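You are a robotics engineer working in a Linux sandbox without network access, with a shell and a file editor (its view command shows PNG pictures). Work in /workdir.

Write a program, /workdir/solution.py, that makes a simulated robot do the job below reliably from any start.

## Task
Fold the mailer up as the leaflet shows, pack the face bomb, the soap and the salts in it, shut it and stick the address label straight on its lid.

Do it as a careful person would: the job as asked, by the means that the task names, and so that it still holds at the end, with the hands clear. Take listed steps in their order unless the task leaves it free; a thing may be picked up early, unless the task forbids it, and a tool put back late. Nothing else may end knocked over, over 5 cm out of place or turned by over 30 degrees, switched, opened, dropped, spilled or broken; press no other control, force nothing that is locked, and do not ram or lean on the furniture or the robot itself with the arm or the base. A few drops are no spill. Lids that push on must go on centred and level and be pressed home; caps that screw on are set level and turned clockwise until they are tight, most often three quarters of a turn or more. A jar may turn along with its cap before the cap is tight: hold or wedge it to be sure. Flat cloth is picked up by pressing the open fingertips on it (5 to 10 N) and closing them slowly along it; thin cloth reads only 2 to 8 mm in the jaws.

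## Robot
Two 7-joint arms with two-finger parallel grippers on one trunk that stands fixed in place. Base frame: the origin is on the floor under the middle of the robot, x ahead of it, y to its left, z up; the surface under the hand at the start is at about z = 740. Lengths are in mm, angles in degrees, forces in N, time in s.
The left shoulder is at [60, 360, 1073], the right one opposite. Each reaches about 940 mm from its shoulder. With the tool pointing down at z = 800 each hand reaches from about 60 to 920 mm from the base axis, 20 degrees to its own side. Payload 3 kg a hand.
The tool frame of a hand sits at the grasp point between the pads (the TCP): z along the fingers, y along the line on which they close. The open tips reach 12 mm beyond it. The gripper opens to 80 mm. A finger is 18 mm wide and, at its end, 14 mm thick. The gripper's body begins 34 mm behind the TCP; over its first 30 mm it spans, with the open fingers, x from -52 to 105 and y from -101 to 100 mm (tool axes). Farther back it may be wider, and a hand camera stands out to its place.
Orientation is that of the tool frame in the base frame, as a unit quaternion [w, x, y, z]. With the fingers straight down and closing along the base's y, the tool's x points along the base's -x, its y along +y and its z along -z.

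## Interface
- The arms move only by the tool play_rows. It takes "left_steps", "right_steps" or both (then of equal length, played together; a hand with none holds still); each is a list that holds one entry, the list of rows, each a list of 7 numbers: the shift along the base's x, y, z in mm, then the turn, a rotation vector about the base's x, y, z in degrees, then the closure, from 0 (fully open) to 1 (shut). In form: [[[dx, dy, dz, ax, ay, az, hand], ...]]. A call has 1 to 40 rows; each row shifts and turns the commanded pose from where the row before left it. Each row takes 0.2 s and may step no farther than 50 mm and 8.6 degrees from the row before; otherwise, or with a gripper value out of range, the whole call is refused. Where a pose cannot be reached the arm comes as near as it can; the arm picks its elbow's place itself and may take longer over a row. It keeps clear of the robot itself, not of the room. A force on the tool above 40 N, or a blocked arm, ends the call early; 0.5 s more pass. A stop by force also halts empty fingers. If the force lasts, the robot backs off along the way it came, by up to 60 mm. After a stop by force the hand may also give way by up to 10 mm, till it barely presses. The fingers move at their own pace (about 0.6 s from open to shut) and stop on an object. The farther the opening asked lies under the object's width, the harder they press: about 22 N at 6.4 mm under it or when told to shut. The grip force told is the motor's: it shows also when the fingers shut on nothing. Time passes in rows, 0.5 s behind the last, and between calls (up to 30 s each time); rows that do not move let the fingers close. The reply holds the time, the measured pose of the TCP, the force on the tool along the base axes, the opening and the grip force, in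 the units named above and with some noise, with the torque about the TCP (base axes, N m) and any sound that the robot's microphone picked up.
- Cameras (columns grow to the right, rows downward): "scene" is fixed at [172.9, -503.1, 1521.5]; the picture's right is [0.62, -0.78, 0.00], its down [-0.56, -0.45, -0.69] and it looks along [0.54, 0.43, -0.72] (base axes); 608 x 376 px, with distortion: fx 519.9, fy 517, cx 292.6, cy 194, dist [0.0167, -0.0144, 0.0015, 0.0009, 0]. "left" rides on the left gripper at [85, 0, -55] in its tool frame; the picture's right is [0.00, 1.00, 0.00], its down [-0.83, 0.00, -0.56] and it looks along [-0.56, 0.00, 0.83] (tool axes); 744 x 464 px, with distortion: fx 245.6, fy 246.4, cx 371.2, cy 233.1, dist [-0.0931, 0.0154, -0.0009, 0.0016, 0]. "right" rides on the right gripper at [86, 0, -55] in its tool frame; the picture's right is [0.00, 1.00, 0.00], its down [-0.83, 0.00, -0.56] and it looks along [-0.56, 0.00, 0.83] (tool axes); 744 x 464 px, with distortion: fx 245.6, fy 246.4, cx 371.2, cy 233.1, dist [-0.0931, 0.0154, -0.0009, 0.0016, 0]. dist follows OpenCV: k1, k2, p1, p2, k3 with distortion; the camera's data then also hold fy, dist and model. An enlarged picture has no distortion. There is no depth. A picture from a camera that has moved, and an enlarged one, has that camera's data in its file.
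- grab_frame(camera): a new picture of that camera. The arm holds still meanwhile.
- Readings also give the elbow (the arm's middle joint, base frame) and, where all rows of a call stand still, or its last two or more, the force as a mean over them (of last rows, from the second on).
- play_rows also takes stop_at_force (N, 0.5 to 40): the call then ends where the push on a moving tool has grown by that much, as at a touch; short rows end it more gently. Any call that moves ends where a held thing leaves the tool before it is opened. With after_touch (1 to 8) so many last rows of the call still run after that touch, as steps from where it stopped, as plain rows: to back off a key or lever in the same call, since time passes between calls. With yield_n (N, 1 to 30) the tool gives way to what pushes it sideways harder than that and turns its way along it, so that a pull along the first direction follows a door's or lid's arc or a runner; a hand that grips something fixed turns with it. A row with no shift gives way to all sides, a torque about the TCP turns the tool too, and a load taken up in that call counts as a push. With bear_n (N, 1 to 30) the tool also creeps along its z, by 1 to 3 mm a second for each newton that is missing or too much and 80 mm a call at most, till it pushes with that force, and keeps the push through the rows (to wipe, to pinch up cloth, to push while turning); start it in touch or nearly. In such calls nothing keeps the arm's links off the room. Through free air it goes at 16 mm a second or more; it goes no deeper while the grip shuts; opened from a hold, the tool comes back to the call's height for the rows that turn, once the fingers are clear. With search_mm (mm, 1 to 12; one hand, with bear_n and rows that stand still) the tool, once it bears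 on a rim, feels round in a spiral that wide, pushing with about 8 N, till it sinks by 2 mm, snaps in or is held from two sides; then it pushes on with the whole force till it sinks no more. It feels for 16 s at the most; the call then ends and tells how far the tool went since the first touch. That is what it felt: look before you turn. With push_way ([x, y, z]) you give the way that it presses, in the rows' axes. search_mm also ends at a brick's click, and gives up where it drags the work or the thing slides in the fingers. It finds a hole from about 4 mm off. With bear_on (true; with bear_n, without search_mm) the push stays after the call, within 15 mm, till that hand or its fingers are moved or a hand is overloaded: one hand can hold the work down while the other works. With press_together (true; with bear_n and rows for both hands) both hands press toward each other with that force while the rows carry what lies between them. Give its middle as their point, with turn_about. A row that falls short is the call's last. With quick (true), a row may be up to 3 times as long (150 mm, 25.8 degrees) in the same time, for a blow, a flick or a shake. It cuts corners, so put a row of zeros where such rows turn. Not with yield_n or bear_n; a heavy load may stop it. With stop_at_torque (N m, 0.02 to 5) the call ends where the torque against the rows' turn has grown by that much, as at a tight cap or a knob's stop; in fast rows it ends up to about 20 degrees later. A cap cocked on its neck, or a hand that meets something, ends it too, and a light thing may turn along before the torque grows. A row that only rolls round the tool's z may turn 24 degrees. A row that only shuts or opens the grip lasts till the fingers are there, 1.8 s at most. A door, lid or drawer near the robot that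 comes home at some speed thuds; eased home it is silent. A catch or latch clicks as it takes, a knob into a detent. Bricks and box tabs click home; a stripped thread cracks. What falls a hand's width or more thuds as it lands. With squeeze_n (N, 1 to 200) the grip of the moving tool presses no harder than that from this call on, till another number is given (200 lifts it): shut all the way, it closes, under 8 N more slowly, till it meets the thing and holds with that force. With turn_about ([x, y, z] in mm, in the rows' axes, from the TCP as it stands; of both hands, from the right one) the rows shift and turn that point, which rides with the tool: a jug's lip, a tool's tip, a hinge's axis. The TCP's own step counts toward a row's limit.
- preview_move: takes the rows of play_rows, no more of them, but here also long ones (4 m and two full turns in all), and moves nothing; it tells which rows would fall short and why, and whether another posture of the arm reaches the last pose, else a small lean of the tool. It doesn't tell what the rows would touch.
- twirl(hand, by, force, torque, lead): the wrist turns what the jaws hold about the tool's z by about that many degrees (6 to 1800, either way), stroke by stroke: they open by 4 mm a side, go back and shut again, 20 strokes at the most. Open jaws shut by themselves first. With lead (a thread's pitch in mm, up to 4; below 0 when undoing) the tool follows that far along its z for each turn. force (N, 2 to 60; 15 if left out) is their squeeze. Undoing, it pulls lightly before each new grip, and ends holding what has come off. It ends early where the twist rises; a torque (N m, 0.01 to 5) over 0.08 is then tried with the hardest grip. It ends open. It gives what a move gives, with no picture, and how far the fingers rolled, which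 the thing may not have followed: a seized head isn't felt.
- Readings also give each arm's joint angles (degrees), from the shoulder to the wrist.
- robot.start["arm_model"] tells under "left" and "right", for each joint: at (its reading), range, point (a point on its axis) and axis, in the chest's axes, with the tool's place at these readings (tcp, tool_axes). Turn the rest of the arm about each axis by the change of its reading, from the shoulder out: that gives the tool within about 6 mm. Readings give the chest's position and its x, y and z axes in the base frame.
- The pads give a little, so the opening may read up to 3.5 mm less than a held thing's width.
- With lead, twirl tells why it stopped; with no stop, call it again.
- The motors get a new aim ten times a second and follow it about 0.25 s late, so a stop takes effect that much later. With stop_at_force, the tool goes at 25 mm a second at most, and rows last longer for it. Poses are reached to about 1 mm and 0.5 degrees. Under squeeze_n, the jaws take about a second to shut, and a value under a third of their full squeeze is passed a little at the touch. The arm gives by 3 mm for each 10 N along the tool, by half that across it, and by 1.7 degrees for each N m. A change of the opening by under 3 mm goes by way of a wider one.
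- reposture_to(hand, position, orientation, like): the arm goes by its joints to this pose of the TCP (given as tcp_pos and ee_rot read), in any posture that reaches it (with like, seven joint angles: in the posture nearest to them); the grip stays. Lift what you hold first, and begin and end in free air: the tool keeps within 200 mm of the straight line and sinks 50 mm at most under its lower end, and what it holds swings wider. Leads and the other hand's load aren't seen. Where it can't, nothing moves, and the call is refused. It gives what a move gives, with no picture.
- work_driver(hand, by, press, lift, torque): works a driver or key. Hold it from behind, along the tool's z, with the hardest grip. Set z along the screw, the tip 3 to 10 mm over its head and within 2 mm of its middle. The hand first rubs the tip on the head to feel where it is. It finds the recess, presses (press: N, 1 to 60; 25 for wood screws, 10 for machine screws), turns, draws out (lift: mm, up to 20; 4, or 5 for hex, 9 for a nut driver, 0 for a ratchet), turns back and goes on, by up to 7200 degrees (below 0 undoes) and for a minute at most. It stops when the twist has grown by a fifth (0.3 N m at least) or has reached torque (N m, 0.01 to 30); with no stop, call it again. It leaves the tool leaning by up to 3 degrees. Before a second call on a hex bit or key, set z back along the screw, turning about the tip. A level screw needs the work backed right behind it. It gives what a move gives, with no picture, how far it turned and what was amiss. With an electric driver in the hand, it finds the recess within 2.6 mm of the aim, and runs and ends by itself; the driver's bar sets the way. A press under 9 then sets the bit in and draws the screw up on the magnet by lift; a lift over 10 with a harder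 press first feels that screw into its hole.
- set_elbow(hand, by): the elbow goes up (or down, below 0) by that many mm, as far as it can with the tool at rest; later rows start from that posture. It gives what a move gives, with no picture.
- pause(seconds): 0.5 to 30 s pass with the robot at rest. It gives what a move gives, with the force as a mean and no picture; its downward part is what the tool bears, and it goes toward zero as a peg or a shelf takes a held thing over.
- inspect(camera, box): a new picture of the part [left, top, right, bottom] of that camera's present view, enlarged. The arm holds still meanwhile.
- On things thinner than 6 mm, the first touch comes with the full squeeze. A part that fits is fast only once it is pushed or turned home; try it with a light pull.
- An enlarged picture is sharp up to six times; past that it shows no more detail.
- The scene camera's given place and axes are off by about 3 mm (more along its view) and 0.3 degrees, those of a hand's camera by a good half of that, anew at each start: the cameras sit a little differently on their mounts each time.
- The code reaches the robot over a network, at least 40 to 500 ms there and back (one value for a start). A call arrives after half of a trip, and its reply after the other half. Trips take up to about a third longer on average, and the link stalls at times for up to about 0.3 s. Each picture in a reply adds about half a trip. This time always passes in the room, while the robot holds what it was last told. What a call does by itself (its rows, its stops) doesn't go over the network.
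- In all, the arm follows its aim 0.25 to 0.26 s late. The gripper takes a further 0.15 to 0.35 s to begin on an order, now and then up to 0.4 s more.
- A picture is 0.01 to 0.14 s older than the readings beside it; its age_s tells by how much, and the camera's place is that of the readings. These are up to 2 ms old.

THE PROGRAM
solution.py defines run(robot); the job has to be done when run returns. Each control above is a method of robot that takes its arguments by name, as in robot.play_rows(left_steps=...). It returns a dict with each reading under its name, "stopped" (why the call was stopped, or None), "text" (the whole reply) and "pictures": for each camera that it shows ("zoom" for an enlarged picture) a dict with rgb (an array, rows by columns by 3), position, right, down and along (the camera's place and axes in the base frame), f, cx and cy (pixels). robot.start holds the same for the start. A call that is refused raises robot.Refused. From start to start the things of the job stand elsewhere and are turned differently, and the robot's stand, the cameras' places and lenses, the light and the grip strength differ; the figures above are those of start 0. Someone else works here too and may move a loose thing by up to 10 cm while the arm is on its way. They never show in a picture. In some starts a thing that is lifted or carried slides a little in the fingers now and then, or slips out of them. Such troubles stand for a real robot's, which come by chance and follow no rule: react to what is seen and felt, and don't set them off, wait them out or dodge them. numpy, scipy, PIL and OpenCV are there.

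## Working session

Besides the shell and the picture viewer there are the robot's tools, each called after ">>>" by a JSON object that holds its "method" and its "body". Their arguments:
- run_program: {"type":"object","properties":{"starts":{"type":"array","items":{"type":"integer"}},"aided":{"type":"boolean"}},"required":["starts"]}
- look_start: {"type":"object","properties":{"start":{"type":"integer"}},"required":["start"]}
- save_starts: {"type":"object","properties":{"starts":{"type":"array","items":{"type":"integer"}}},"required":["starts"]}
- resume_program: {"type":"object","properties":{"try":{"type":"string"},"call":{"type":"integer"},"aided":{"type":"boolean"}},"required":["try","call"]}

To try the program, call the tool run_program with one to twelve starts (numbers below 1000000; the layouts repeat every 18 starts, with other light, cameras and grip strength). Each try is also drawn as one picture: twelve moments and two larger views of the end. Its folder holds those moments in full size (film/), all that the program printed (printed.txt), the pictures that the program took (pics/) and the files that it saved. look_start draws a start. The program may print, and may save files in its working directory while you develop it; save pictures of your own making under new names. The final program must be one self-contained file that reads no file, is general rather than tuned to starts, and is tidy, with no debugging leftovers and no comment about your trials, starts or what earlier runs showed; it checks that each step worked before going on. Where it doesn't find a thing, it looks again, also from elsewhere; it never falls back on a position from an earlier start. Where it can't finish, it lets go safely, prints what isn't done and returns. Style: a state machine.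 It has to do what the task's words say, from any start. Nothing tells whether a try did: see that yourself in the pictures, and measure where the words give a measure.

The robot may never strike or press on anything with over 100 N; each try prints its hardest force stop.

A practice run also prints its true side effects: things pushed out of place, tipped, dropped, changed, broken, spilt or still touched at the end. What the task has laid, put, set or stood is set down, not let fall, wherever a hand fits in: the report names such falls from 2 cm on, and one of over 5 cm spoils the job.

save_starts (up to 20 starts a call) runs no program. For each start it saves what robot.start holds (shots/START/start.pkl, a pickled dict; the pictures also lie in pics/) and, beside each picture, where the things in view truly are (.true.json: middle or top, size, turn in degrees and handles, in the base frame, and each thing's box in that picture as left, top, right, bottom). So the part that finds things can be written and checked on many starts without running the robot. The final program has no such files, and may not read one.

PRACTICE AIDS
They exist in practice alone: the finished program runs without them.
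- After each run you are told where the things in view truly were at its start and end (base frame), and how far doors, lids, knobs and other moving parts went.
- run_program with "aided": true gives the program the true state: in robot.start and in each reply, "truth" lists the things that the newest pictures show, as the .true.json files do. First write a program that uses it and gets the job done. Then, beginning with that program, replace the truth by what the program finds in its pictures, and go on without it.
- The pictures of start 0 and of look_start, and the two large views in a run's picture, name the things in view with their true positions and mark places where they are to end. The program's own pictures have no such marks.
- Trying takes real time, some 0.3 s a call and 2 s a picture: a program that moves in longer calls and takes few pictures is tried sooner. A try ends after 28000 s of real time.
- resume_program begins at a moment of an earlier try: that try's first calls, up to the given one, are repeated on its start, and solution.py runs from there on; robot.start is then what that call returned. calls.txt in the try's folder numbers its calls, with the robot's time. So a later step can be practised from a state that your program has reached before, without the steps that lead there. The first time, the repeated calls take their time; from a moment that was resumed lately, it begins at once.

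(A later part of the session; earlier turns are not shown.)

View /workdir/pics/m.png

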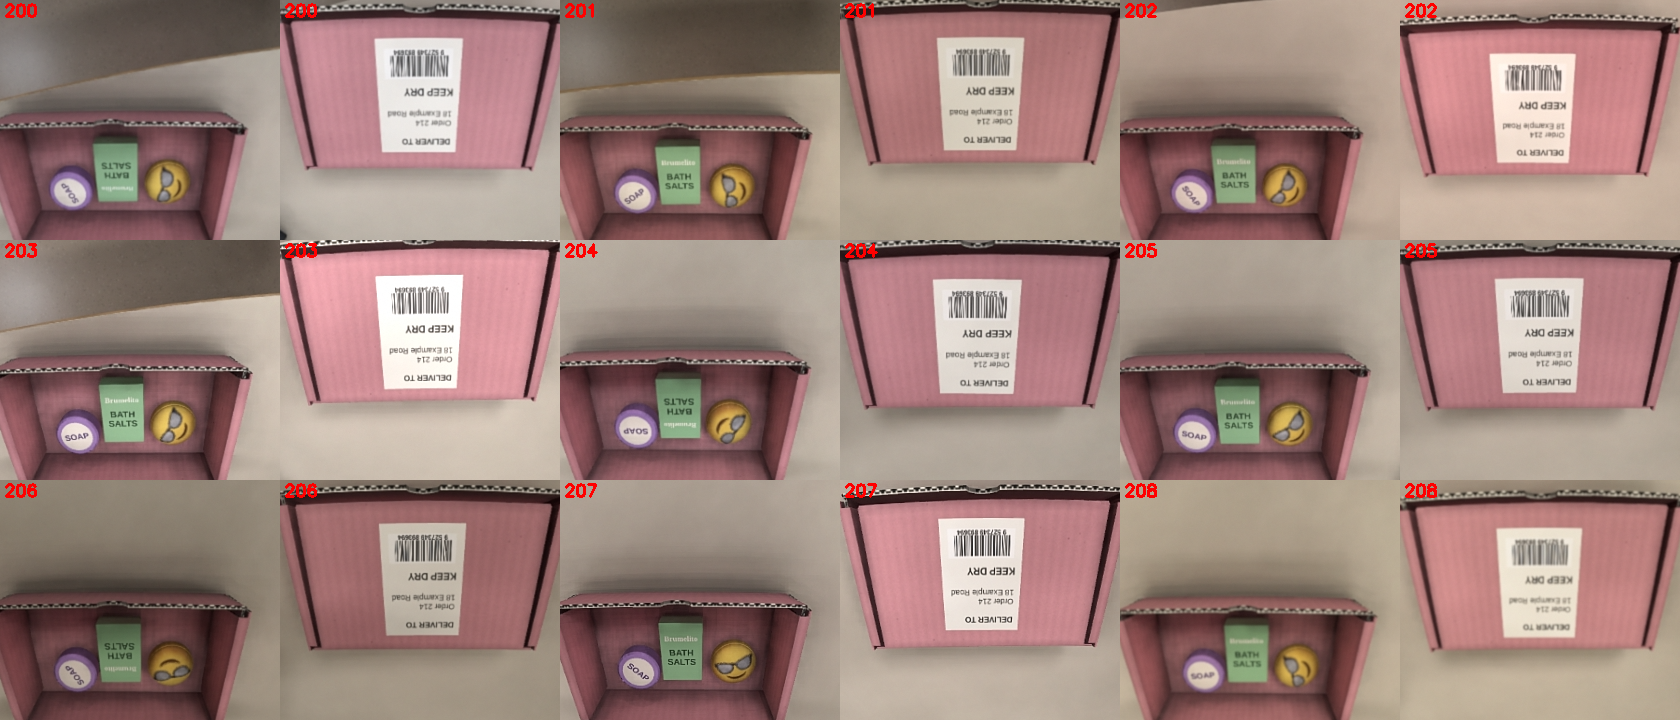

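```bash
cd /workdir; ./mk final; grep -c "DEV\|truth\|pickle\|open(" solution.py; cp solution.py final_v1.py; tail -5 solution.py
```

```text
0
        self.let_go()


def run(robot):
    Job(robot).work()
```

>>> {"method": "run_program", "body": {"starts": [209,210,211,212,213,214,215,216,217,218]}}

```text
start 209: the program ran to its end; ended at 920 s after 396 calls; force stops 1, the hardest at 40 N; side effects: none; picture: runs/085_start209/film.png
truly, at the start (base frame, mm): mailer middle [700.0, 146.0, 741.0], turned 109.0 degrees; face bomb middle [480.0, 522.0, 756.0], turned 134.0 degrees; mailer inside top [697.0, 145.0, 743.0], turned 109.0 degrees; soap middle [498.0, 439.0, 754.0], turned -168.0 degrees; salts middle [516.0, 356.0, 755.0], turned -168.0 degrees; address label middle [626.0, -299.0, 815.0], turned -86.0 degrees; order pan middle [498.0, 439.0, 745.0], turned -168.0 degrees; mailer right inner wall middle [639.0, 328.0, 741.0], turned to 0.0 degrees (shut 90.0, open 0.0); mailer right wall top middle [650.0, 298.0, 741.0], turned to 0.0 degrees (shut 90.0, open 0.0); mailer right back ear middle [585.0, 233.0, 741.0], turned to 0.0 degrees (shut 90.0, open 0.0); mailer right outer wall middle [660.0, 267.0, 741.0], turned to -0.0 degrees (shut 90.0, open 0.0); mailer right lid wing middle [509.0, 196.0, 741.0], turned to 0.0 degrees (shut 90.0, open 0.0); red air hose middle [691.0, 600.0, 751.0]; mailer tuck flap middle [471.0, 69.0, 741.0], turned to -0.0 degrees (shut 90.0, open 0.0); blue air hose middle [726.0, 605.0, 755.0]; mailer left lid wing middle [578.0, -9.0, 741.0], turned to 0.0 degrees (shut 90.0, open 0.0)
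truly, at the end (base frame, mm): address label middle [540.0, -16.0, 799.0], turned -96.0 degrees; mailer right wall top middle [528.0, -110.0, 800.0], turned to 86.4 degrees (shut 90.0, open 0.0); mailer left wall top middle [547.0, 80.0, 800.0], turned to 87.4 degrees (shut 90.0, open 0.0); mailer right front ear middle [496.0, -107.0, 771.0], turned to 89.4 degrees (shut 90.0, open 0.0); mailer left front ear middle [514.0, 83.0, 771.0], turned to 89.4 degrees (shut 90.0, open 0.0); mailer right lid wing middle [530.0, -101.0, 776.0], turned to 92.7 degrees (shut 90.0, open 0.0); mailer left lid wing middle [546.0, 70.0, 776.0], turned to 92.7 degrees (shut 90.0, open 0.0); mailer right outer wall middle [528.0, -113.0, 771.0], turned to 89.5 degrees (shut 90.0, open 0.0); mailer left outer wall middle [547.0, 83.0, 771.0], turned to 89.5 degrees (shut 90.0, open 0.0); mailer right inner wall middle [528.0, -106.0, 771.0], turned to 92.9 degrees (shut 90.0, open 0.0); mailer left inner wall middle [546.0, 76.0, 771.0], turned to 91.9 degrees (shut 90.0, open 0.0); mailer lid middle [538.0, -15.0, 797.0], turned to 91.3 degrees (shut 90.0, open 0.0); mailer front wall middle [481.0, -10.0, 770.0], turned to 85.5 degrees (shut 90.0, open 0.0); mailer tuck flap middle [486.0, -10.0, 769.0], turned to 88.2 degrees (shut 90.0, open 0.0); mailer back wall middle [590.0, -20.0, 771.0], turned to 91.3 degrees (shut 90.0, open 0.0); label feeder middle [668.0, -296.0, 777.0], turned -86.0 degrees
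truly, parts that move: mailer right inner wall turns from 90 (shut) to 0 (open) degrees: 0 at the start, 0 to 98.7 on the way, 92.9 at the end; mailer right wall top turns from 90 (shut) to 0 (open) degrees: 0 at the start, 0 to 95.3 on the way, 86.4 at the end; mailer right back ear turns from 90 (shut) to 0 (open) degrees: 0 at the start, -11.4 to 145.9 on the way, 89.5 at the end; mailer right outer wall turns from 90 (shut) to 0 (open) degrees: -0 at the start, -0 to 90.5 on the way, 89.5 at the end; mailer right lid wing turns from 90 (shut) to 0 (open) degrees: 0 at the start, 0 to 159.2 on the way, 92.7 at the end; mailer tuck flap turns from 90 (shut) to 0 (open) degrees: -0 at the start, -0 to 111.6 on the way, 88.2 at the end; mailer left lid wing turns from 90 (shut) to 0 (open) degrees: 0 at the start, 0 to 159.4 on the way, 92.7 at the end; mailer right front ear turns from 90 (shut) to 0 (open) degrees: -0 at the start, -27.9 to 153.7 on the way, 89.4 at the end

start 210: the program ran to its end; ended at 920 s after 394 calls; force stops 0; side effects: none; picture: runs/085_start210/film.png
truly, at the start (base frame, mm): mailer middle [636.0, -55.0, 741.0], turned -176.0 degrees; face bomb middle [535.0, 331.0, 756.0], turned 130.0 degrees; mailer inside top [636.0, -59.0, 743.0], turned -176.0 degrees; soap middle [547.0, 247.0, 754.0], turned -172.0 degrees; salts middle [560.0, 163.0, 755.0], turned -172.0 degrees; address label middle [655.0, -390.0, 815.0], turned -110.0 degrees; order pan middle [547.0, 247.0, 745.0], turned -172.0 degrees; mailer lid middle [647.0, -219.0, 741.0], turned to -0.0 degrees (shut 90.0, open 0.0); mailer back wall middle [641.0, -138.0, 741.0], turned to -0.0 degrees (shut 90.0, open 0.0); mailer tuck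 flap middle [652.0, -296.0, 741.0], turned to -0.0 degrees (shut 90.0, open 0.0); mailer left lid wing middle [755.0, -212.0, 741.0], turned to 0.0 degrees (shut 90.0, open 0.0); mailer right lid wing middle [539.0, -227.0, 741.0], turned to 0.0 degrees (shut 90.0, open 0.0); mailer left back ear middle [759.0, -128.0, 741.0], turned to 0.0 degrees (shut 90.0, open 0.0); mailer right back ear middle [523.0, -144.0, 741.0], turned to 0.0 degrees (shut 90.0, open 0.0); label feeder middle [695.0, -404.0, 777.0], turned -110.0 degrees; mailer left outer wall middle [763.0, -46.0, 741.0], turned to -0.0 degrees (shut 90.0, open 0.0)
truly, at the end (base frame, mm): address label middle [543.0, -114.0, 799.0], turned -99.0 degrees; mailer left wall top middle [556.0, -19.0, 800.0], turned to 86.3 degrees (shut 90.0, open 0.0); mailer right wall top middle [527.0, -207.0, 800.0], turned to 87.5 degrees (shut 90.0, open 0.0); mailer left front ear middle [524.0, -14.0, 771.0], turned to 89.4 degrees (shut 90.0, open 0.0); mailer right front ear middle [495.0, -202.0, 771.0], turned to 89.4 degrees (shut 90.0, open 0.0); mailer left lid wing middle [556.0, -28.0, 776.0], turned to 92.9 degrees (shut 90.0, open 0.0); mailer right lid wing middle [529.0, -198.0, 776.0], turned to 92.6 degrees (shut 90.0, open 0.0); mailer left outer wall middle [557.0, -15.0, 771.0], turned to 89.5 degrees (shut 90.0, open 0.0); mailer right outer wall middle [526.0, -210.0, 771.0], turned to 89.5 degrees (shut 90.0, open 0.0); mailer left inner wall middle [556.0, -22.0, 771.0], turned to 93.0 degrees (shut 90.0, open 0.0); mailer right inner wall middle [527.0, -203.0, 771.0], turned to 91.8 degrees (shut 90.0, open 0.0); mailer lid middle [542.0, -113.0, 797.0], turned to 91.4 degrees (shut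 90.0, open 0.0); mailer front wall middle [486.0, -104.0, 770.0], turned to 85.3 degrees (shut 90.0, open 0.0); mailer tuck flap middle [491.0, -105.0, 769.0], turned to 88.0 degrees (shut 90.0, open 0.0); mailer back wall middle [594.0, -121.0, 771.0], turned to 91.1 degrees (shut 90.0, open 0.0); order pan middle [547.0, 247.0, 745.0], turned -172.0 degrees
truly, parts that move: mailer lid turns from 90 (shut) to 0 (open) degrees: -0 at the start, -32.5 to 91.5 on the way, 91.4 at the end; mailer back wall turns from 90 (shut) to 0 (open) degrees: -0 at the start, -0.1 to 146.6 on the way, 91.1 at the end; mailer tuck flap turns from 90 (shut) to 0 (open) degrees: -0 at the start, -0 to 109.7 on the way, 88 at the end; mailer left lid wing turns from 90 (shut) to 0 (open) degrees: 0 at the start, 0 to 159.7 on the way, 92.9 at the end; mailer right lid wing turns from 90 (shut) to 0 (open) degrees: 0 at the start, 0 to 158.8 on the way, 92.6 at the end; mailer left back ear turns from 90 (shut) to 0 (open) degrees: 0 at the start, -25 to 152.4 on the way, 89.5 at the end; mailer right back ear turns from 90 (shut) to 0 (open) degrees: 0 at the start, -11.2 to 146.6 on the way, 89.5 at the end; mailer left outer wall turns from 90 (shut) to 0 (open) degrees: -0 at the start, -0.1 to 90.5 on the way, 89.5 at the end

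start 211: the program ran to its end; ended at 910 s after 417 calls; force stops 2, the hardest at 40 N; side effects: none; picture: runs/085_start211/film.png
truly, at the start (base frame, mm): mailer middle [521.0, -144.0, 741.0], turned -61.0 degrees; face bomb middle [479.0, 166.0, 756.0], turned -75.0 degrees; mailer inside top [525.0, -142.0, 743.0], turned -61.0 degrees; soap middle [503.0, 247.0, 754.0], turned -17.0 degrees; salts middle [527.0, 329.0, 755.0], turned -17.0 degrees; address label middle [539.0, -500.0, 815.0], turned -55.0 degrees; order pan middle [503.0, 247.0, 745.0], turned -17.0 degrees; mailer left lid wing middle [614.0, 30.0, 741.0], turned to 0.0 degrees (shut 90.0, open 0.0); red hose plug middle [822.0, 310.0, 785.0], turned -90.0 degrees; red air hose middle [691.0, 400.0, 751.0]; mailer front wall middle [448.0, -184.0, 741.0], turned to 0.0 degrees (shut 90.0, open 0.0); blue air hose middle [726.0, 405.0, 755.0]; mailer right front ear middle [506.0, -287.0, 741.0], turned to -0.0 degrees (shut 90.0, open 0.0); mailer left back ear middle [536.0, -1.0, 741.0], turned to 0.0 degrees (shut 90.0, open 0.0); blue hose plug middle [822.0, 365.0, 785.0], turned -90.0 degrees; mailer right outer wall middle [582.0, -256.0, 741.0], turned to -0.0 degrees (shut 90.0, open 0.0)
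truly, at the end (base frame, mm): address label middle [539.0, -120.0, 799.0], turned -102.0 degrees; mailer left wall top middle [556.0, -23.0, 800.0], turned to 84.7 degrees (shut 90.0, open 0.0); mailer right wall top middle [518.0, -210.0, 800.0], turned to 86.4 degrees (shut 90.0, open 0.0); mailer left front ear middle [524.0, -17.0, 771.0], turned to 89.4 degrees (shut 90.0, open 0.0); mailer right front ear middle [486.0, -203.0, 771.0], turned to 89.4 degrees (shut 90.0, open 0.0); mailer left lid wing middle [555.0, -32.0, 776.0], turned to 91.7 degrees (shut 90.0, open 0.0); mailer right lid wing middle [520.0, -201.0, 776.0], turned to 91.8 degrees (shut 90.0, open 0.0); mailer left outer wall middle [557.0, -20.0, 771.0], turned to 89.5 degrees (shut 90.0, open 0.0); mailer left inner wall middle [555.0, -27.0, 772.0], turned to 94.6 degrees (shut 90.0, open 0.0); mailer right outer wall middle [517.0, -213.0, 771.0], turned to 89.5 degrees (shut 90.0, open 0.0); mailer right inner wall middle [519.0, -206.0, 771.0], turned to 92.9 degrees (shut 90.0, open 0.0); mailer lid middle [537.0, -116.0, 797.0], turned to 91.3 degrees (shut 90.0, open 0.0); mailer front wall middle [482.0, -105.0, 770.0], turned to 85.5 degrees (shut 90.0, open 0.0); mailer tuck flap middle [487.0, -106.0, 769.0], turned to 88.2 degrees (shut 90.0, open 0.0); mailer back wall middle [589.0, -127.0, 771.0], turned to 91.2 degrees (shut 90.0, open 0.0); order pan middle [503.0, 247.0, 745.0], turned -17.0 degrees
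truly, parts that move: mailer left lid wing turns from 90 (shut) to 0 (open) degrees: 0 at the start, 0 to 158.2 on the way, 91.7 at the end; mailer front wall turns from 90 (shut) to 0 (open) degrees: 0 at the start, 0 to 146.8 on the way, 85.5 at the end; mailer right front ear turns from 90 (shut) to 0 (open) degrees: -0 at the start, -27.9 to 153.9 on the way, 89.4 at the end; mailer left back ear turns from 90 (shut) to 0 (open) degrees: 0 at the start, -23 to 152.1 on the way, 89.5 at the end; mailer right outer wall turns from 90 (shut) to 0 (open) degrees: -0 at the start, -0 to 90.5 on the way, 89.5 at the end; mailer right inner wall turns from 90 (shut) to 0 (open) degrees: 0 at the start, 0 to 110.5 on the way, 92.9 at the end; mailer right wall top turns from 90 (shut) to 0 (open) degrees: 0 at the start, 0 to 97.9 on the way, 86.4 at the end; mailer back wall turns from 90 (shut) to 0 (open) degrees: -0 at the start, -0 to 145.9 on the way, 91.2 at the end
seat lid: the lid stands at 82 degrees

start 212: the program ran to its end; ended at 1120 s after 548 calls; force stops 1, the hardest at 40 N; side effects: none; picture: runs/085_start212/film.png
truly, at the start (base frame, mm): mailer middle [690.0, -65.0, 741.0], turned 91.0 degrees; face bomb middle [635.0, 222.0, 756.0], turned -29.0 degrees; mailer inside top [686.0, -65.0, 743.0], turned 91.0 degrees; soap middle [594.0, 296.0, 754.0], turned 29.0 degrees; salts middle [553.0, 371.0, 755.0], turned 29.0 degrees; address label middle [636.0, -426.0, 815.0], turned -115.0 degrees; mailer left back ear middle [610.0, -185.0, 741.0], turned to 0.0 degrees (shut 90.0, open 0.0); mailer left lid wing middle [527.0, -175.0, 741.0], turned to 0.0 degrees (shut 90.0, open 0.0); mailer left wall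 top middle [692.0, -225.0, 741.0], turned to 0.0 degrees (shut 90.0, open 0.0); mailer left outer wall middle [692.0, -192.0, 741.0], turned to -0.0 degrees (shut 90.0, open 0.0); mailer left inner wall middle [693.0, -257.0, 741.0], turned to 0.0 degrees (shut 90.0, open 0.0); mailer back wall middle [607.0, -66.0, 741.0], turned to -0.0 degrees (shut 90.0, open 0.0); mailer lid middle [526.0, -67.0, 741.0], turned to -0.0 degrees (shut 90.0, open 0.0); mailer left front ear middle [773.0, -183.0, 741.0], turned to -0.0 degrees (shut 90.0, open 0.0); label feeder middle [675.0, -445.0, 777.0], turned -115.0 degrees; mailer tuck flap middle [448.0, -68.0, 741.0], turned to -0.0 degrees (shut 90.0, open 0.0)
truly, at the end (base frame, mm): address label middle [547.0, -125.0, 799.0], turned -100.0 degrees; mailer left wall top middle [564.0, -30.0, 800.0], turned to 86.4 degrees (shut 90.0, open 0.0); mailer right wall top middle [533.0, -218.0, 800.0], turned to 87.5 degrees (shut 90.0, open 0.0); mailer left front ear middle [532.0, -25.0, 771.0], turned to 89.4 degrees (shut 90.0, open 0.0); mailer right front ear middle [501.0, -213.0, 771.0], turned to 89.4 degrees (shut 90.0, open 0.0); mailer left lid wing middle [563.0, -39.0, 776.0], turned to 92.8 degrees (shut 90.0, open 0.0); mailer right lid wing middle [535.0, -209.0, 776.0], turned to 92.9 degrees (shut 90.0, open 0.0); mailer left outer wall middle [565.0, -27.0, 771.0], turned to 89.5 degrees (shut 90.0, open 0.0); mailer right outer wall middle [532.0, -221.0, 771.0], turned to 89.5 degrees (shut 90.0, open 0.0); mailer left inner wall middle [564.0, -34.0, 771.0], turned to 92.8 degrees (shut 90.0, open 0.0); mailer right inner wall middle [534.0, -214.0, 771.0], turned to 91.8 degrees (shut 90.0,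 open 0.0); mailer lid middle [549.0, -124.0, 797.0], turned to 91.2 degrees (shut 90.0, open 0.0); mailer front wall middle [493.0, -115.0, 770.0], turned to 85.5 degrees (shut 90.0, open 0.0); mailer tuck flap middle [498.0, -116.0, 769.0], turned to 88.2 degrees (shut 90.0, open 0.0); mailer back wall middle [601.0, -133.0, 771.0], turned to 91.3 degrees (shut 90.0, open 0.0); label feeder middle [675.0, -445.0, 777.0], turned -115.0 degrees
truly, parts that move: mailer left back ear turns from 90 (shut) to 0 (open) degrees: 0 at the start, -24.2 to 150.2 on the way, 89.5 at the end; mailer left lid wing turns from 90 (shut) to 0 (open) degrees: 0 at the start, 0 to 159.1 on the way, 92.8 at the end; mailer left wall top turns from 90 (shut) to 0 (open) degrees: 0 at the start, -0.8 to 91.5 on the way, 86.4 at the end; mailer left outer wall turns from 90 (shut) to 0 (open) degrees: -0 at the start, -0 to 90.5 on the way, 89.5 at the end; mailer left inner wall turns from 90 (shut) to 0 (open) degrees: 0 at the start, 0 to 110.3 on the way, 92.8 at the end; mailer back wall turns from 90 (shut) to 0 (open) degrees: -0 at the start, -0.1 to 146.4 on the way, 91.3 at the end; mailer lid turns from 90 (shut) to 0 (open) degrees: -0 at the start, -33.2 to 91.2 on the way, 91.2 at the end; mailer left front ear turns from 90 (shut) to 0 (open) degrees: -0 at the start, -27.9 to 156.8 on the way, 89.4 at the end
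place blank: the blank has been moved
place blank: the blank has been moved
place blank: the blank has been moved
place blank: the blank has been moved
place blank: the blank has been moved

start 213: the program ran to its end; ended at 908 s after 421 calls; force stops 0; side effects: none; picture: runs/085_start213/film.png
truly, at the start (base frame, mm): mailer middle [611.0, 29.0, 741.0], turned 151.0 degrees; face bomb middle [425.0, 352.0, 756.0], turned -163.0 degrees; mailer inside top [609.0, 25.0, 743.0], turned 151.0 degrees; soap middle [507.0, 329.0, 754.0], turned -105.0 degrees; salts middle [589.0, 307.0, 755.0], turned -105.0 degrees; address label middle [565.0, -329.0, 815.0], turned -121.0 degrees; order pan middle [507.0, 329.0, 745.0], turned -105.0 degrees; mailer right lid wing middle [436.0, -62.0, 741.0], turned to 0.0 degrees (shut 90.0, open 0.0); mailer lid middle [531.0, -114.0, 741.0], turned to -0.0 degrees (shut 90.0, open 0.0); mailer right back ear middle [468.0, 16.0, 741.0], turned to 0.0 degrees (shut 90.0, open 0.0); mailer back wall middle [571.0, -44.0, 741.0], turned to -0.0 degrees (shut 90.0, open 0.0); mailer right inner wall middle [444.0, 123.0, 741.0], turned to 0.0 degrees (shut 90.0, open 0.0); mailer right front ear middle [548.0, 158.0, 741.0], turned to -0.0 degrees (shut 90.0, open 0.0); mailer tuck flap middle [493.0, -182.0, 741.0], turned to -0.0 degrees (shut 90.0, open 0.0); mailer right wall top middle [472.0, 107.0, 741.0], turned to 0.0 degrees (shut 90.0, open 0.0); mailer right outer wall middle [500.0, 91.0, 741.0], turned to -0.0 degrees (shut 90.0, open 0.0)
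truly, at the end (base frame, mm): address label middle [540.0, -17.0, 799.0], turned -96.0 degrees; mailer right wall top middle [527.0, -109.0, 800.0], turned to 86.7 degrees (shut 90.0, open 0.0); mailer left wall top middle [547.0, 80.0, 800.0], turned to 87.5 degrees (shut 90.0, open 0.0); mailer right front ear middle [495.0, -105.0, 771.0], turned to 89.4 degrees (shut 90.0, open 0.0); mailer left front ear middle [515.0, 84.0, 771.0], turned to 89.4 degrees (shut 90.0, open 0.0); mailer left lid wing middle [549.0, 71.0, 776.0], turned to 91.5 degrees (shut 90.0, open 0.0); mailer right lid wing middle [531.0, -100.0, 776.0], turned to 92.7 degrees (shut 90.0, open 0.0); mailer right outer wall middle [527.0, -112.0, 771.0], turned to 89.5 degrees (shut 90.0, open 0.0); mailer left outer wall middle [548.0, 84.0, 771.0], turned to 89.5 degrees (shut 90.0, open 0.0); mailer right inner wall middle [528.0, -105.0, 771.0], turned to 92.6 degrees (shut 90.0, open 0.0); mailer left inner wall middle [547.0, 77.0, 771.0], turned to 91.8 degrees (shut 90.0, open 0.0); mailer lid middle [539.0, -14.0, 797.0], turned to 93.0 degrees (shut 90.0, open 0.0); mailer front wall middle [482.0, -8.0, 770.0], turned to 85.8 degrees (shut 90.0, open 0.0); mailer tuck flap middle [487.0, -9.0, 769.0], turned to 86.2 degrees (shut 90.0, open 0.0); mailer back wall middle [591.0, -20.0, 771.0], turned to 89.5 degrees (shut 90.0, open 0.0); order pan middle [507.0, 329.0, 745.0], turned -105.0 degrees
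truly, parts that move: mailer right lid wing turns from 90 (shut) to 0 (open) degrees: 0 at the start, 0 to 159.3 on the way, 92.7 at the end; mailer lid turns from 90 (shut) to 0 (open) degrees: -0 at the start, -32.9 to 93.1 on the way, 93 at the end; mailer right back ear turns from 90 (shut) to 0 (open) degrees: 0 at the start, -10.6 to 146.3 on the way, 89.5 at the end; mailer back wall turns from 90 (shut) to 0 (open) degrees: -0 at the start, -0.1 to 146.3 on the way, 89.5 at the end; mailer right inner wall turns from 90 (shut) to 0 (open) degrees: 0 at the start, 0 to 100.1 on the way, 92.6 at the end; mailer right front ear turns from 90 (shut) to 0 (open) degrees: -0 at the start, -27.1 to 154.1 on the way, 89.4 at the end; mailer tuck flap turns from 90 (shut) to 0 (open) degrees: -0 at the start, -0.7 to 107.1 on the way, 86.2 at the end; mailer right wall top turns from 90 (shut) to 0 (open) degrees: 0 at the start, 0 to 93.5 on the way, 86.7 at the end
front crease: the front wall stands at 4 degrees

start 214: the program ran to its end; ended at 862 s after 394 calls; force stops 0; side effects: none; picture: runs/085_start214/film.png
truly, at the start (base frame, mm): mailer middle [684.0, 9.0, 741.0], turned 92.0 degrees; face bomb middle [809.0, 278.0, 756.0], turned 23.0 degrees; mailer inside top [680.0, 9.0, 743.0], turned 92.0 degrees; soap middle [725.0, 290.0, 754.0], turned 81.0 degrees; salts middle [641.0, 303.0, 755.0], turned 81.0 degrees; address label middle [626.0, -350.0, 815.0], turned -111.0 degrees; mailer left lid wing middle [523.0, -105.0, 741.0], turned to 0.0 degrees (shut 90.0, open 0.0); mailer right lid wing middle [515.0, 111.0, 741.0], turned to 0.0 degrees (shut 90.0, open 0.0); mailer left back ear middle [607.0,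 -112.0, 741.0], turned to 0.0 degrees (shut 90.0, open 0.0); mailer right back ear middle [598.0, 125.0, 741.0], turned to 0.0 degrees (shut 90.0, open 0.0); mailer lid middle [519.0, 3.0, 741.0], turned to -0.0 degrees (shut 90.0, open 0.0); mailer tuck flap middle [442.0, 0.0, 741.0], turned to -0.0 degrees (shut 90.0, open 0.0); mailer right inner wall middle [677.0, 201.0, 741.0], turned to 0.0 degrees (shut 90.0, open 0.0); mailer right wall top middle [678.0, 169.0, 741.0], turned to 0.0 degrees (shut 90.0, open 0.0); mailer back wall middle [601.0, 6.0, 741.0], turned to -0.0 degrees (shut 90.0, open 0.0); mailer right outer wall middle [679.0, 137.0, 741.0], turned to -0.0 degrees (shut 90.0, open 0.0)
truly, at the end (base frame, mm): address label middle [538.0, -19.0, 799.0], turned -95.0 degrees; mailer right wall top middle [528.0, -111.0, 800.0], turned to 87.6 degrees (shut 90.0, open 0.0); mailer left wall top middle [544.0, 79.0, 800.0], turned to 87.8 degrees (shut 90.0, open 0.0); mailer right front ear middle [496.0, -108.0, 771.0], turned to 89.4 degrees (shut 90.0, open 0.0); mailer left front ear middle [511.0, 82.0, 771.0], turned to 89.4 degrees (shut 90.0, open 0.0); mailer right lid wing middle [530.0, -102.0, 776.0], turned to 91.7 degrees (shut 90.0, open 0.0); mailer left lid wing middle [544.0, 70.0, 776.0], turned to 92.0 degrees (shut 90.0, open 0.0); mailer right outer wall middle [528.0, -114.0, 771.0], turned to 89.5 degrees (shut 90.0, open 0.0); mailer left outer wall middle [544.0, 83.0, 771.0], turned to 89.5 degrees (shut 90.0, open 0.0); mailer right inner wall middle [529.0, -107.0, 771.0], turned to 91.7 degrees (shut 90.0, open 0.0); mailer left inner wall middle [544.0, 76.0, 771.0], turned to 91.5 degrees (shut 90.0, open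 0.0); mailer lid middle [537.0, -16.0, 797.0], turned to 91.7 degrees (shut 90.0, open 0.0); mailer front wall middle [480.0, -11.0, 770.0], turned to 85.6 degrees (shut 90.0, open 0.0); mailer tuck flap middle [485.0, -11.0, 769.0], turned to 87.6 degrees (shut 90.0, open 0.0); mailer back wall middle [590.0, -20.0, 771.0], turned to 90.8 degrees (shut 90.0, open 0.0); label feeder middle [666.0, -365.0, 777.0], turned -111.0 degrees
truly, parts that move: mailer left lid wing turns from 90 (shut) to 0 (open) degrees: 0 at the start, 0 to 158.7 on the way, 92 at the end; mailer right lid wing turns from 90 (shut) to 0 (open) degrees: 0 at the start, 0 to 157.7 on the way, 91.7 at the end; mailer left back ear turns from 90 (shut) to 0 (open) degrees: 0 at the start, -24.5 to 150.1 on the way, 89.5 at the end; mailer right back ear turns from 90 (shut) to 0 (open) degrees: 0 at the start, -11.1 to 144.2 on the way, 89.5 at the end; mailer lid turns from 90 (shut) to 0 (open) degrees: -0 at the start, -32.9 to 91.7 on the way, 91.7 at the end; mailer tuck flap turns from 90 (shut) to 0 (open) degrees: -0 at the start, -0 to 114.4 on the way, 87.6 at the end; mailer right inner wall turns from 90 (shut) to 0 (open) degrees: 0 at the start, 0 to 98.2 on the way, 91.7 at the end; mailer right wall top turns from 90 (shut) to 0 (open) degrees: 0 at the start, 0 to 92.7 on the way, 87.6 at the end

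start 215: the program ran to its end; ended at 996 s after 414 calls; force stops 3, the hardest at 40 N; side effects: none; picture: runs/085_start215/film.png
truly, at the start (base frame, mm): mailer middle [548.0, -18.0, 741.0], turned -97.0 degrees; face bomb middle [472.0, 265.0, 756.0], turned -139.0 degrees; mailer inside top [552.0, -18.0, 743.0], turned -97.0 degrees; soap middle [556.0, 279.0, 754.0], turned -81.0 degrees; salts middle [640.0, 292.0, 755.0], turned -81.0 degrees; address label middle [600.0, -459.0, 815.0], turned -70.0 degrees; order pan middle [556.0, 279.0, 745.0], turned -81.0 degrees; mailer left inner wall middle [570.0, 173.0, 741.0], turned to 0.0 degrees (shut 90.0, open 0.0); mailer right back ear middle [616.0, -145.0, 741.0], turned to 0.0 degrees (shut 90.0, open 0.0); mailer right lid wing middle [700.0, -144.0, 741.0], turned to 0.0 degrees (shut 90.0, open 0.0); mailer left wall top middle [567.0, 141.0, 741.0], turned to 0.0 degrees (shut 90.0, open 0.0); mailer right inner wall middle [526.0, -208.0, 741.0], turned to 0.0 degrees (shut 90.0, open 0.0); mailer left front ear middle [481.0, 110.0, 741.0], turned to -0.0 degrees (shut 90.0, open 0.0); mailer right wall top middle [530.0, -176.0, 741.0], turned to 0.0 degrees (shut 90.0, open 0.0); label feeder middle [640.0, -444.0, 777.0], turned -70.0 degrees; mailer left outer wall middle [563.0, 109.0, 741.0], turned to -0.0 degrees (shut 90.0, open 0.0)
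truly, at the end (base frame, mm): address label middle [547.0, -24.0, 799.0], turned -96.0 degrees; mailer left wall top middle [555.0, 72.0, 800.0], turned to 86.6 degrees (shut 90.0, open 0.0); mailer right wall top middle [534.0, -117.0, 800.0], turned to 86.1 degrees (shut 90.0, open 0.0); mailer left front ear middle [523.0, 76.0, 771.0], turned to 89.4 degrees (shut 90.0, open 0.0); mailer right front ear middle [502.0, -113.0, 771.0], turned to 89.4 degrees (shut 90.0, open 0.0); mailer left lid wing middle [555.0, 63.0, 776.0], turned to 93.1 degrees (shut 90.0, open 0.0); mailer right lid wing middle [536.0, -108.0, 776.0], turned to 92.4 degrees (shut 90.0, open 0.0); mailer left outer wall middle [556.0, 76.0, 771.0], turned to 89.5 degrees (shut 90.0, open 0.0); mailer right outer wall middle [534.0, -120.0, 771.0], turned to 89.5 degrees (shut 90.0, open 0.0); mailer left inner wall middle [555.0, 69.0, 771.0], turned to 92.6 degrees (shut 90.0, open 0.0); mailer right inner wall middle [535.0, -113.0, 771.0], turned to 93.2 degrees (shut 90.0, open 0.0); mailer lid middle [546.0, -22.0, 797.0], turned to 91.9 degrees (shut 90.0, open 0.0); mailer front wall middle [489.0, -16.0, 770.0], turned to 85.4 degrees (shut 90.0, open 0.0); mailer tuck flap middle [494.0, -17.0, 769.0], turned to 87.4 degrees (shut 90.0, open 0.0); order pan middle [556.0, 279.0, 745.0], turned -81.0 degrees; mailer back wall middle [598.0, -28.0, 771.0], turned to 90.6 degrees (shut 90.0, open 0.0)
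truly, parts that move: mailer left inner wall turns from 90 (shut) to 0 (open) degrees: 0 at the start, 0 to 108.7 on the way, 92.6 at the end; mailer right back ear turns from 90 (shut) to 0 (open) degrees: 0 at the start, -10.2 to 146.9 on the way, 89.5 at the end; mailer right lid wing turns from 90 (shut) to 0 (open) degrees: 0 at the start, 0 to 158.5 on the way, 92.4 at the end; mailer left wall top turns from 90 (shut) to 0 (open) degrees: 0 at the start, -0.8 to 94.7 on the way, 86.6 at the end; mailer right inner wall turns from 90 (shut) to 0 (open) degrees: 0 at the start, 0 to 109.6 on the way, 93.2 at the end; mailer left front ear turns from 90 (shut) to 0 (open) degrees: -0 at the start, -27.1 to 151.9 on the way, 89.4 at the end; mailer right wall top turns from 90 (shut) to 0 (open) degrees: 0 at the start, 0 to 95.1 on the way, 86.1 at the end; mailer left outer wall turns from 90 (shut) to 0 (open) degrees: -0 at the start, -0.3 to 90.5 on the way, 89.5 at the end
front crease: the fingers do not meet the blank's edge
front crease: the blank's edge has slipped off the fingers

start 216: the program ran to its end; ended at 879 s after 386 calls; force stops 1, the hardest at 40 N; side effects: none; picture: runs/085_start216/film.png
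truly, at the start (base frame, mm): mailer middle [547.0, -43.0, 741.0], turned -97.0 degrees; face bomb middle [840.0, 215.0, 756.0], turned 36.0 degrees; mailer inside top [551.0, -44.0, 743.0], turned -97.0 degrees; soap middle [755.0, 209.0, 754.0], turned 94.0 degrees; salts middle [670.0, 203.0, 755.0], turned 94.0 degrees; address label middle [653.0, -374.0, 815.0], turned -83.0 degrees; mailer left inner wall middle [568.0, 147.0, 741.0], turned to 0.0 degrees (shut 90.0, open 0.0); mailer left wall top middle [565.0, 116.0, 741.0], turned to 0.0 degrees (shut 90.0, open 0.0); mailer left outer wall middle [561.0, 84.0, 741.0], turned to -0.0 degrees (shut 90.0, open 0.0); mailer right wall top middle [528.0, -202.0, 741.0], turned to 0.0 degrees (shut 90.0, open 0.0); mailer right inner wall middle [525.0, -234.0, 741.0], turned to 0.0 degrees (shut 90.0, open 0.0); mailer right outer wall middle [532.0, -170.0, 741.0], turned to -0.0 degrees (shut 90.0, open 0.0); mailer right front ear middle [452.0, -152.0, 741.0], turned to -0.0 degrees (shut 90.0, open 0.0); order pan middle [755.0, 209.0, 745.0], turned 94.0 degrees; mailer left front ear middle [479.0, 84.0, 741.0], turned to -0.0 degrees (shut 90.0, open 0.0); mailer left back ear middle [641.0, 65.0, 741.0], turned to 0.0 degrees (shut 90.0, open 0.0)
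truly, at the end (base frame, mm): address label middle [540.0, -85.0, 799.0], turned -97.0 degrees; mailer right wall top middle [526.0, -180.0, 800.0], turned to 86.7 degrees (shut 90.0, open 0.0); mailer left wall top middle [548.0, 9.0, 800.0], turned to 87.5 degrees (shut 90.0, open 0.0); mailer right front ear middle [494.0, -176.0, 771.0], turned to 89.4 degrees (shut 90.0, open 0.0); mailer left front ear middle [516.0, 13.0, 771.0], turned to 89.4 degrees (shut 90.0, open 0.0); mailer left lid wing middle [548.0, 0.0, 776.0], turned to 91.6 degrees (shut 90.0, open 0.0); mailer right lid wing middle [528.0, -171.0, 776.0], turned to 93.8 degrees (shut 90.0, open 0.0); mailer left outer wall middle [548.0, 12.0, 771.0], turned to 89.5 degrees (shut 90.0, open 0.0); mailer right outer wall middle [525.0, -183.0, 771.0], turned to 89.5 degrees (shut 90.0, open 0.0); mailer right inner wall middle [526.0, -176.0, 771.0], turned to 92.6 degrees (shut 90.0, open 0.0); mailer left inner wall middle [547.0, 5.0, 771.0], turned to 91.8 degrees (shut 90.0, open 0.0); mailer lid middle [537.0, -86.0, 797.0], turned to 91.4 degrees (shut 90.0, open 0.0); mailer front wall middle [481.0, -79.0, 770.0], turned to 85.7 degrees (shut 90.0, open 0.0); mailer tuck flap middle [486.0, -80.0, 769.0], turned to 88.1 degrees (shut 90.0, open 0.0); mailer back wall middle [590.0, -92.0, 771.0], turned to 91.2 degrees (shut 90.0, open 0.0); label feeder middle [696.0, -369.0, 777.0], turned -83.0 degrees
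truly, parts that move: mailer left inner wall turns from 90 (shut) to 0 (open) degrees: 0 at the start, 0 to 109.9 on the way, 91.8 at the end; mailer left wall top turns from 90 (shut) to 0 (open) degrees: 0 at the start, -0.8 to 96 on the way, 87.5 at the end; mailer left outer wall turns from 90 (shut) to 0 (open) degrees: -0 at the start, -0.1 to 90.4 on the way, 89.5 at the end; mailer right wall top turns from 90 (shut) to 0 (open) degrees: 0 at the start, 0 to 97.1 on the way, 86.7 at the end; mailer right inner wall turns from 90 (shut) to 0 (open) degrees: 0 at the start, 0 to 109.1 on the way, 92.6 at the end; mailer right outer wall turns from 90 (shut) to 0 (open) degrees: -0 at the start, -0 to 90.5 on the way, 89.5 at the end; mailer right front ear turns from 90 (shut) to 0 (open) degrees: -0 at the start, -21.5 to 155.9 on the way, 89.4 at the end; mailer left front ear turns from 90 (shut) to 0 (open) degrees: -0 at the start, -21.5 to 152.7 on the way, 89.4 at the end

start 217: the program ran to its end; ended at 1122 s after 449 calls; force stops 0; side effects: none; picture: runs/085_start217/film.png
truly, at the start (base frame, mm): mailer middle [658.0, 89.0, 741.0], turned 139.0 degrees; face bomb middle [532.0, 411.0, 756.0], turned -154.0 degrees; mailer inside top [655.0, 86.0, 743.0], turned 139.0 degrees; soap middle [617.0, 402.0, 754.0], turned -96.0 degrees; salts middle [702.0, 394.0, 755.0], turned -96.0 degrees; address label middle [618.0, -216.0, 815.0], turned -73.0 degrees; label feeder middle [659.0, -203.0, 777.0], turned -73.0 degrees; mailer left lid wing middle [630.0, -106.0, 741.0], turned to 0.0 degrees (shut 90.0, open 0.0); order pan middle [617.0, 402.0, 745.0], turned -96.0 degrees; mailer left back ear middle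 [693.0, -51.0, 741.0], turned to 0.0 degrees (shut 90.0, open 0.0); mailer lid middle [549.0, -34.0, 741.0], turned to -0.0 degrees (shut 90.0, open 0.0); mailer tuck flap middle [498.0, -92.0, 741.0], turned to -0.0 degrees (shut 90.0, open 0.0); mailer right front ear middle [623.0, 229.0, 741.0], turned to -0.0 degrees (shut 90.0, open 0.0); mailer right inner wall middle [514.0, 216.0, 741.0], turned to 0.0 degrees (shut 90.0, open 0.0); mailer back wall middle [603.0, 27.0, 741.0], turned to -0.0 degrees (shut 90.0, open 0.0); mailer right wall top middle [538.0, 195.0, 741.0], turned to 0.0 degrees (shut 90.0, open 0.0)
truly, at the end (base frame, mm): address label middle [521.0, 32.0, 799.0], turned -95.0 degrees; mailer left wall top middle [527.0, 126.0, 800.0], turned to 86.8 degrees (shut 90.0, open 0.0); mailer right wall top middle [510.0, -64.0, 800.0], turned to 85.7 degrees (shut 90.0, open 0.0); mailer left front ear middle [494.0, 129.0, 771.0], turned to 89.4 degrees (shut 90.0, open 0.0); mailer right front ear middle [478.0, -61.0, 771.0], turned to 89.4 degrees (shut 90.0, open 0.0); mailer left lid wing middle [527.0, 116.0, 776.0], turned to 93.1 degrees (shut 90.0, open 0.0); mailer right lid wing middle [512.0, -55.0, 776.0], turned to 91.9 degrees (shut 90.0, open 0.0); mailer left outer wall middle [527.0, 129.0, 771.0], turned to 89.5 degrees (shut 90.0, open 0.0); mailer right outer wall middle [510.0, -67.0, 771.0], turned to 89.5 degrees (shut 90.0, open 0.0); mailer left inner wall middle [526.0, 122.0, 771.0], turned to 92.5 degrees (shut 90.0, open 0.0); mailer right inner wall middle [511.0, -60.0, 772.0], turned to 93.6 degrees (shut 90.0, open 0.0); mailer lid middle [519.0, 31.0, 797.0], turned to 91.3 degrees (shut 90.0, open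 0.0); mailer front wall middle [462.0, 36.0, 770.0], turned to 85.4 degrees (shut 90.0, open 0.0); mailer tuck flap middle [467.0, 35.0, 769.0], turned to 88.2 degrees (shut 90.0, open 0.0); mailer back wall middle [572.0, 26.0, 771.0], turned to 91.2 degrees (shut 90.0, open 0.0); label feeder middle [659.0, -203.0, 777.0], turned -73.0 degrees
truly, parts that move: mailer left lid wing turns from 90 (shut) to 0 (open) degrees: 0 at the start, 0 to 159.5 on the way, 93.1 at the end; mailer left back ear turns from 90 (shut) to 0 (open) degrees: 0 at the start, -26.9 to 151.8 on the way, 89.5 at the end; mailer lid turns from 90 (shut) to 0 (open) degrees: -0 at the start, -32.4 to 91.4 on the way, 91.3 at the end; mailer tuck flap turns from 90 (shut) to 0 (open) degrees: -0 at the start, -0 to 110.4 on the way, 88.2 at the end; mailer right front ear turns from 90 (shut) to 0 (open) degrees: -0 at the start, -27.9 to 156.4 on the way, 89.4 at the end; mailer right inner wall turns from 90 (shut) to 0 (open) degrees: 0 at the start, 0 to 109.6 on the way, 93.6 at the end; mailer back wall turns from 90 (shut) to 0 (open) degrees: -0 at the start, -0.1 to 147.3 on the way, 91.2 at the end; mailer right wall top turns from 90 (shut) to 0 (open) degrees: 0 at the start, 0 to 96.5 on the way, 85.7 at the end
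place blank: the right hand cannot reach
front crease: the front wall stands at 4 degrees

start 218: the program ran to its end; ended at 879 s after 369 calls; force stops 0; side effects: none; picture: runs/085_start218/film.png
truly, at the start (base frame, mm): mailer middle [587.0, -70.0, 741.0], turned -89.0 degrees; face bomb middle [751.0, 298.0, 756.0], turned 121.0 degrees; mailer inside top [591.0, -70.0, 743.0], turned -89.0 degrees; soap middle [749.0, 213.0, 754.0], turned 179.0 degrees; salts middle [747.0, 128.0, 755.0], turned 179.0 degrees; address label middle [622.0, -423.0, 815.0], turned -57.0 degrees; mailer left inner wall middle [582.0, 121.0, 741.0], turned to 0.0 degrees (shut 90.0, open 0.0); mailer right front ear middle [509.0, -191.0, 741.0], turned to -0.0 degrees (shut 90.0, open 0.0); mailer left wall top middle [583.0, 89.0, 741.0], turned to 0.0 degrees (shut 90.0, open 0.0); mailer right wall top middle [591.0, -230.0, 741.0], turned to 0.0 degrees (shut 90.0, open 0.0); mailer right outer wall middle [590.0, -198.0, 741.0], turned to -0.0 degrees (shut 90.0, open 0.0); mailer right inner wall middle [592.0, -262.0, 741.0], turned to 0.0 degrees (shut 90.0, open 0.0); order pan middle [749.0, 213.0, 745.0], turned 179.0 degrees; mailer left outer wall middle [584.0, 57.0, 741.0], turned to -0.0 degrees (shut 90.0, open 0.0); mailer left back ear middle [666.0, 50.0, 741.0], turned to 0.0 degrees (shut 90.0, open 0.0); mailer front wall middle [504.0, -73.0, 741.0], turned to 0.0 degrees (shut 90.0, open 0.0)
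truly, at the end (base frame, mm): address label middle [540.0, -116.0, 799.0], turned -101.0 degrees; mailer left wall top middle [556.0, -18.0, 800.0], turned to 87.8 degrees (shut 90.0, open 0.0); mailer right wall top middle [523.0, -206.0, 800.0], turned to 88.1 degrees (shut 90.0, open 0.0); mailer left front ear middle [524.0, -13.0, 771.0], turned to 89.4 degrees (shut 90.0, open 0.0); mailer right front ear middle [491.0, -200.0, 771.0], turned to 89.4 degrees (shut 90.0, open 0.0); mailer left lid wing middle [556.0, -28.0, 776.0], turned to 92.5 degrees (shut 90.0, open 0.0); mailer right lid wing middle [525.0, -198.0, 776.0], turned to 91.1 degrees (shut 90.0, open 0.0); mailer left outer wall middle [557.0, -15.0, 771.0], turned to 89.5 degrees (shut 90.0, open 0.0); mailer right outer wall middle [522.0, -209.0, 771.0], turned to 89.5 degrees (shut 90.0, open 0.0); mailer left inner wall middle [556.0, -22.0, 771.0], turned to 91.5 degrees (shut 90.0, open 0.0); mailer right inner wall middle [523.0, -202.0, 771.0], turned to 91.2 degrees (shut 90.0, open 0.0); mailer lid middle [540.0, -112.0, 797.0], turned to 91.4 degrees (shut 90.0, open 0.0); mailer front wall middle [484.0, -102.0, 770.0], turned to 85.7 degrees (shut 90.0, open 0.0); mailer tuck flap middle [489.0, -103.0, 769.0], turned to 88.0 degrees (shut 90.0, open 0.0); mailer back wall middle [592.0, -122.0, 771.0], turned to 91.1 degrees (shut 90.0, open 0.0); label feeder middle [658.0, -400.0, 777.0], turned -57.0 degrees
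truly, parts that move: mailer left inner wall turns from 90 (shut) to 0 (open) degrees: 0 at the start, 0 to 96.1 on the way, 91.5 at the end; mailer right front ear turns from 90 (shut) to 0 (open) degrees: -0 at the start, -27.9 to 155.4 on the way, 89.4 at the end; mailer left wall top turns from 90 (shut) to 0 (open) degrees: 0 at the start, -0.8 to 96 on the way, 87.8 at the end; mailer right wall top turns from 90 (shut) to 0 (open) degrees: 0 at the start, 0 to 96.9 on the way, 88.1 at the end; mailer right outer wall turns from 90 (shut) to 0 (open) degrees: -0 at the start, -0 to 90.4 on the way, 89.5 at the end; mailer right inner wall turns from 90 (shut) to 0 (open) degrees: 0 at the start, 0 to 109.7 on the way, 91.2 at the end; mailer left outer wall turns from 90 (shut) to 0 (open) degrees: -0 at the start, -0.1 to 90.4 on the way, 89.5 at the end; mailer left back ear turns from 90 (shut) to 0 (open) degrees: 0 at the start, -25.6 to 151.3 on the way, 89.5 at the end
```

```bash
cd /workdir; ./chk 85; head -60 runs/085_start212/calls.txt | tr '\n' ';'; ls runs/085_start212/pics | grep png | head -40 | tr '\n' ' '
```

```text
1 1.4 s play_rows;2 1.6 s grab_frame;3 2.0 s grab_frame;4 4.0 s play_rows;5 4.2 s grab_frame;6 4.5 s grab_frame;7 9.4 s play_rows;8 9.6 s grab_frame;9 9.9 s grab_frame;10 13.6 s play_rows;11 13.8 s grab_frame;12 14.1 s grab_frame;13 17.0 s play_rows;14 17.1 s grab_frame;15 17.5 s grab_frame;16 25.1 s play_rows;17 27.9 s play_rows;18 28.1 s grab_frame;19 28.5 s grab_frame;20 30.6 s play_rows;21 32.6 s play_rows;22 34.5 s play_rows;23 36.5 s play_rows;24 38.4 s play_rows;25 40.3 s play_rows;26 42.5 s play_rows;27 42.7 s grab_frame;28 43.1 s grab_frame;29 47.8 s play_rows;30 50.6 s play_rows;31 50.8 s grab_frame;32 51.2 s grab_frame;33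 53.2 s play_rows;34 55.2 s play_rows;35 57.1 s play_rows;36 59.0 s play_rows;37 61.0 s play_rows;38 62.9 s play_rows;39 64.3 s play_rows;40 66.6 s play_rows;41 66.8 s grab_frame;42 67.1 s grab_frame;43 71.0 s play_rows;44 73.8 s play_rows;45 74.0 s grab_frame;46 74.4 s grab_frame;47 76.2 s play_rows;48 78.3 s play_rows;49 80.0 s play_rows;50 82.1 s play_rows;51 83.8 s play_rows;52 87.3 s reposture_to;53 90.8 s reposture_to;54 90.9 s grab_frame;55 91.3 s grab_frame;56 94.3 s play_rows;57 94.5 s grab_frame;58 94.8 s grab_frame;59 96.8 s play_rows;60 97.0 s grab_frame;000_left.png 000_right.png 000_scene.png 002_left.png 003_right.png 005_left.png 006_right.png 009_left.png 010_right.png 012_left.png 013_right.png 016_left.png 017_right.png 021_left.png 022_right.png 033_left.png 034_right.png 038_left.png 039_right.png 051_left.png 052_right.png 056_left.png 057_right.png 068_left.png 069_right.png 072_left.png 073_right.png 075_left.png 076_right.png 079_left.png 080_right.png 082_left.png 083_right.png 086_left.png 087_right.png 091_left.png 092_right.png 101_left.png 102_right.png 104_left.png 
```

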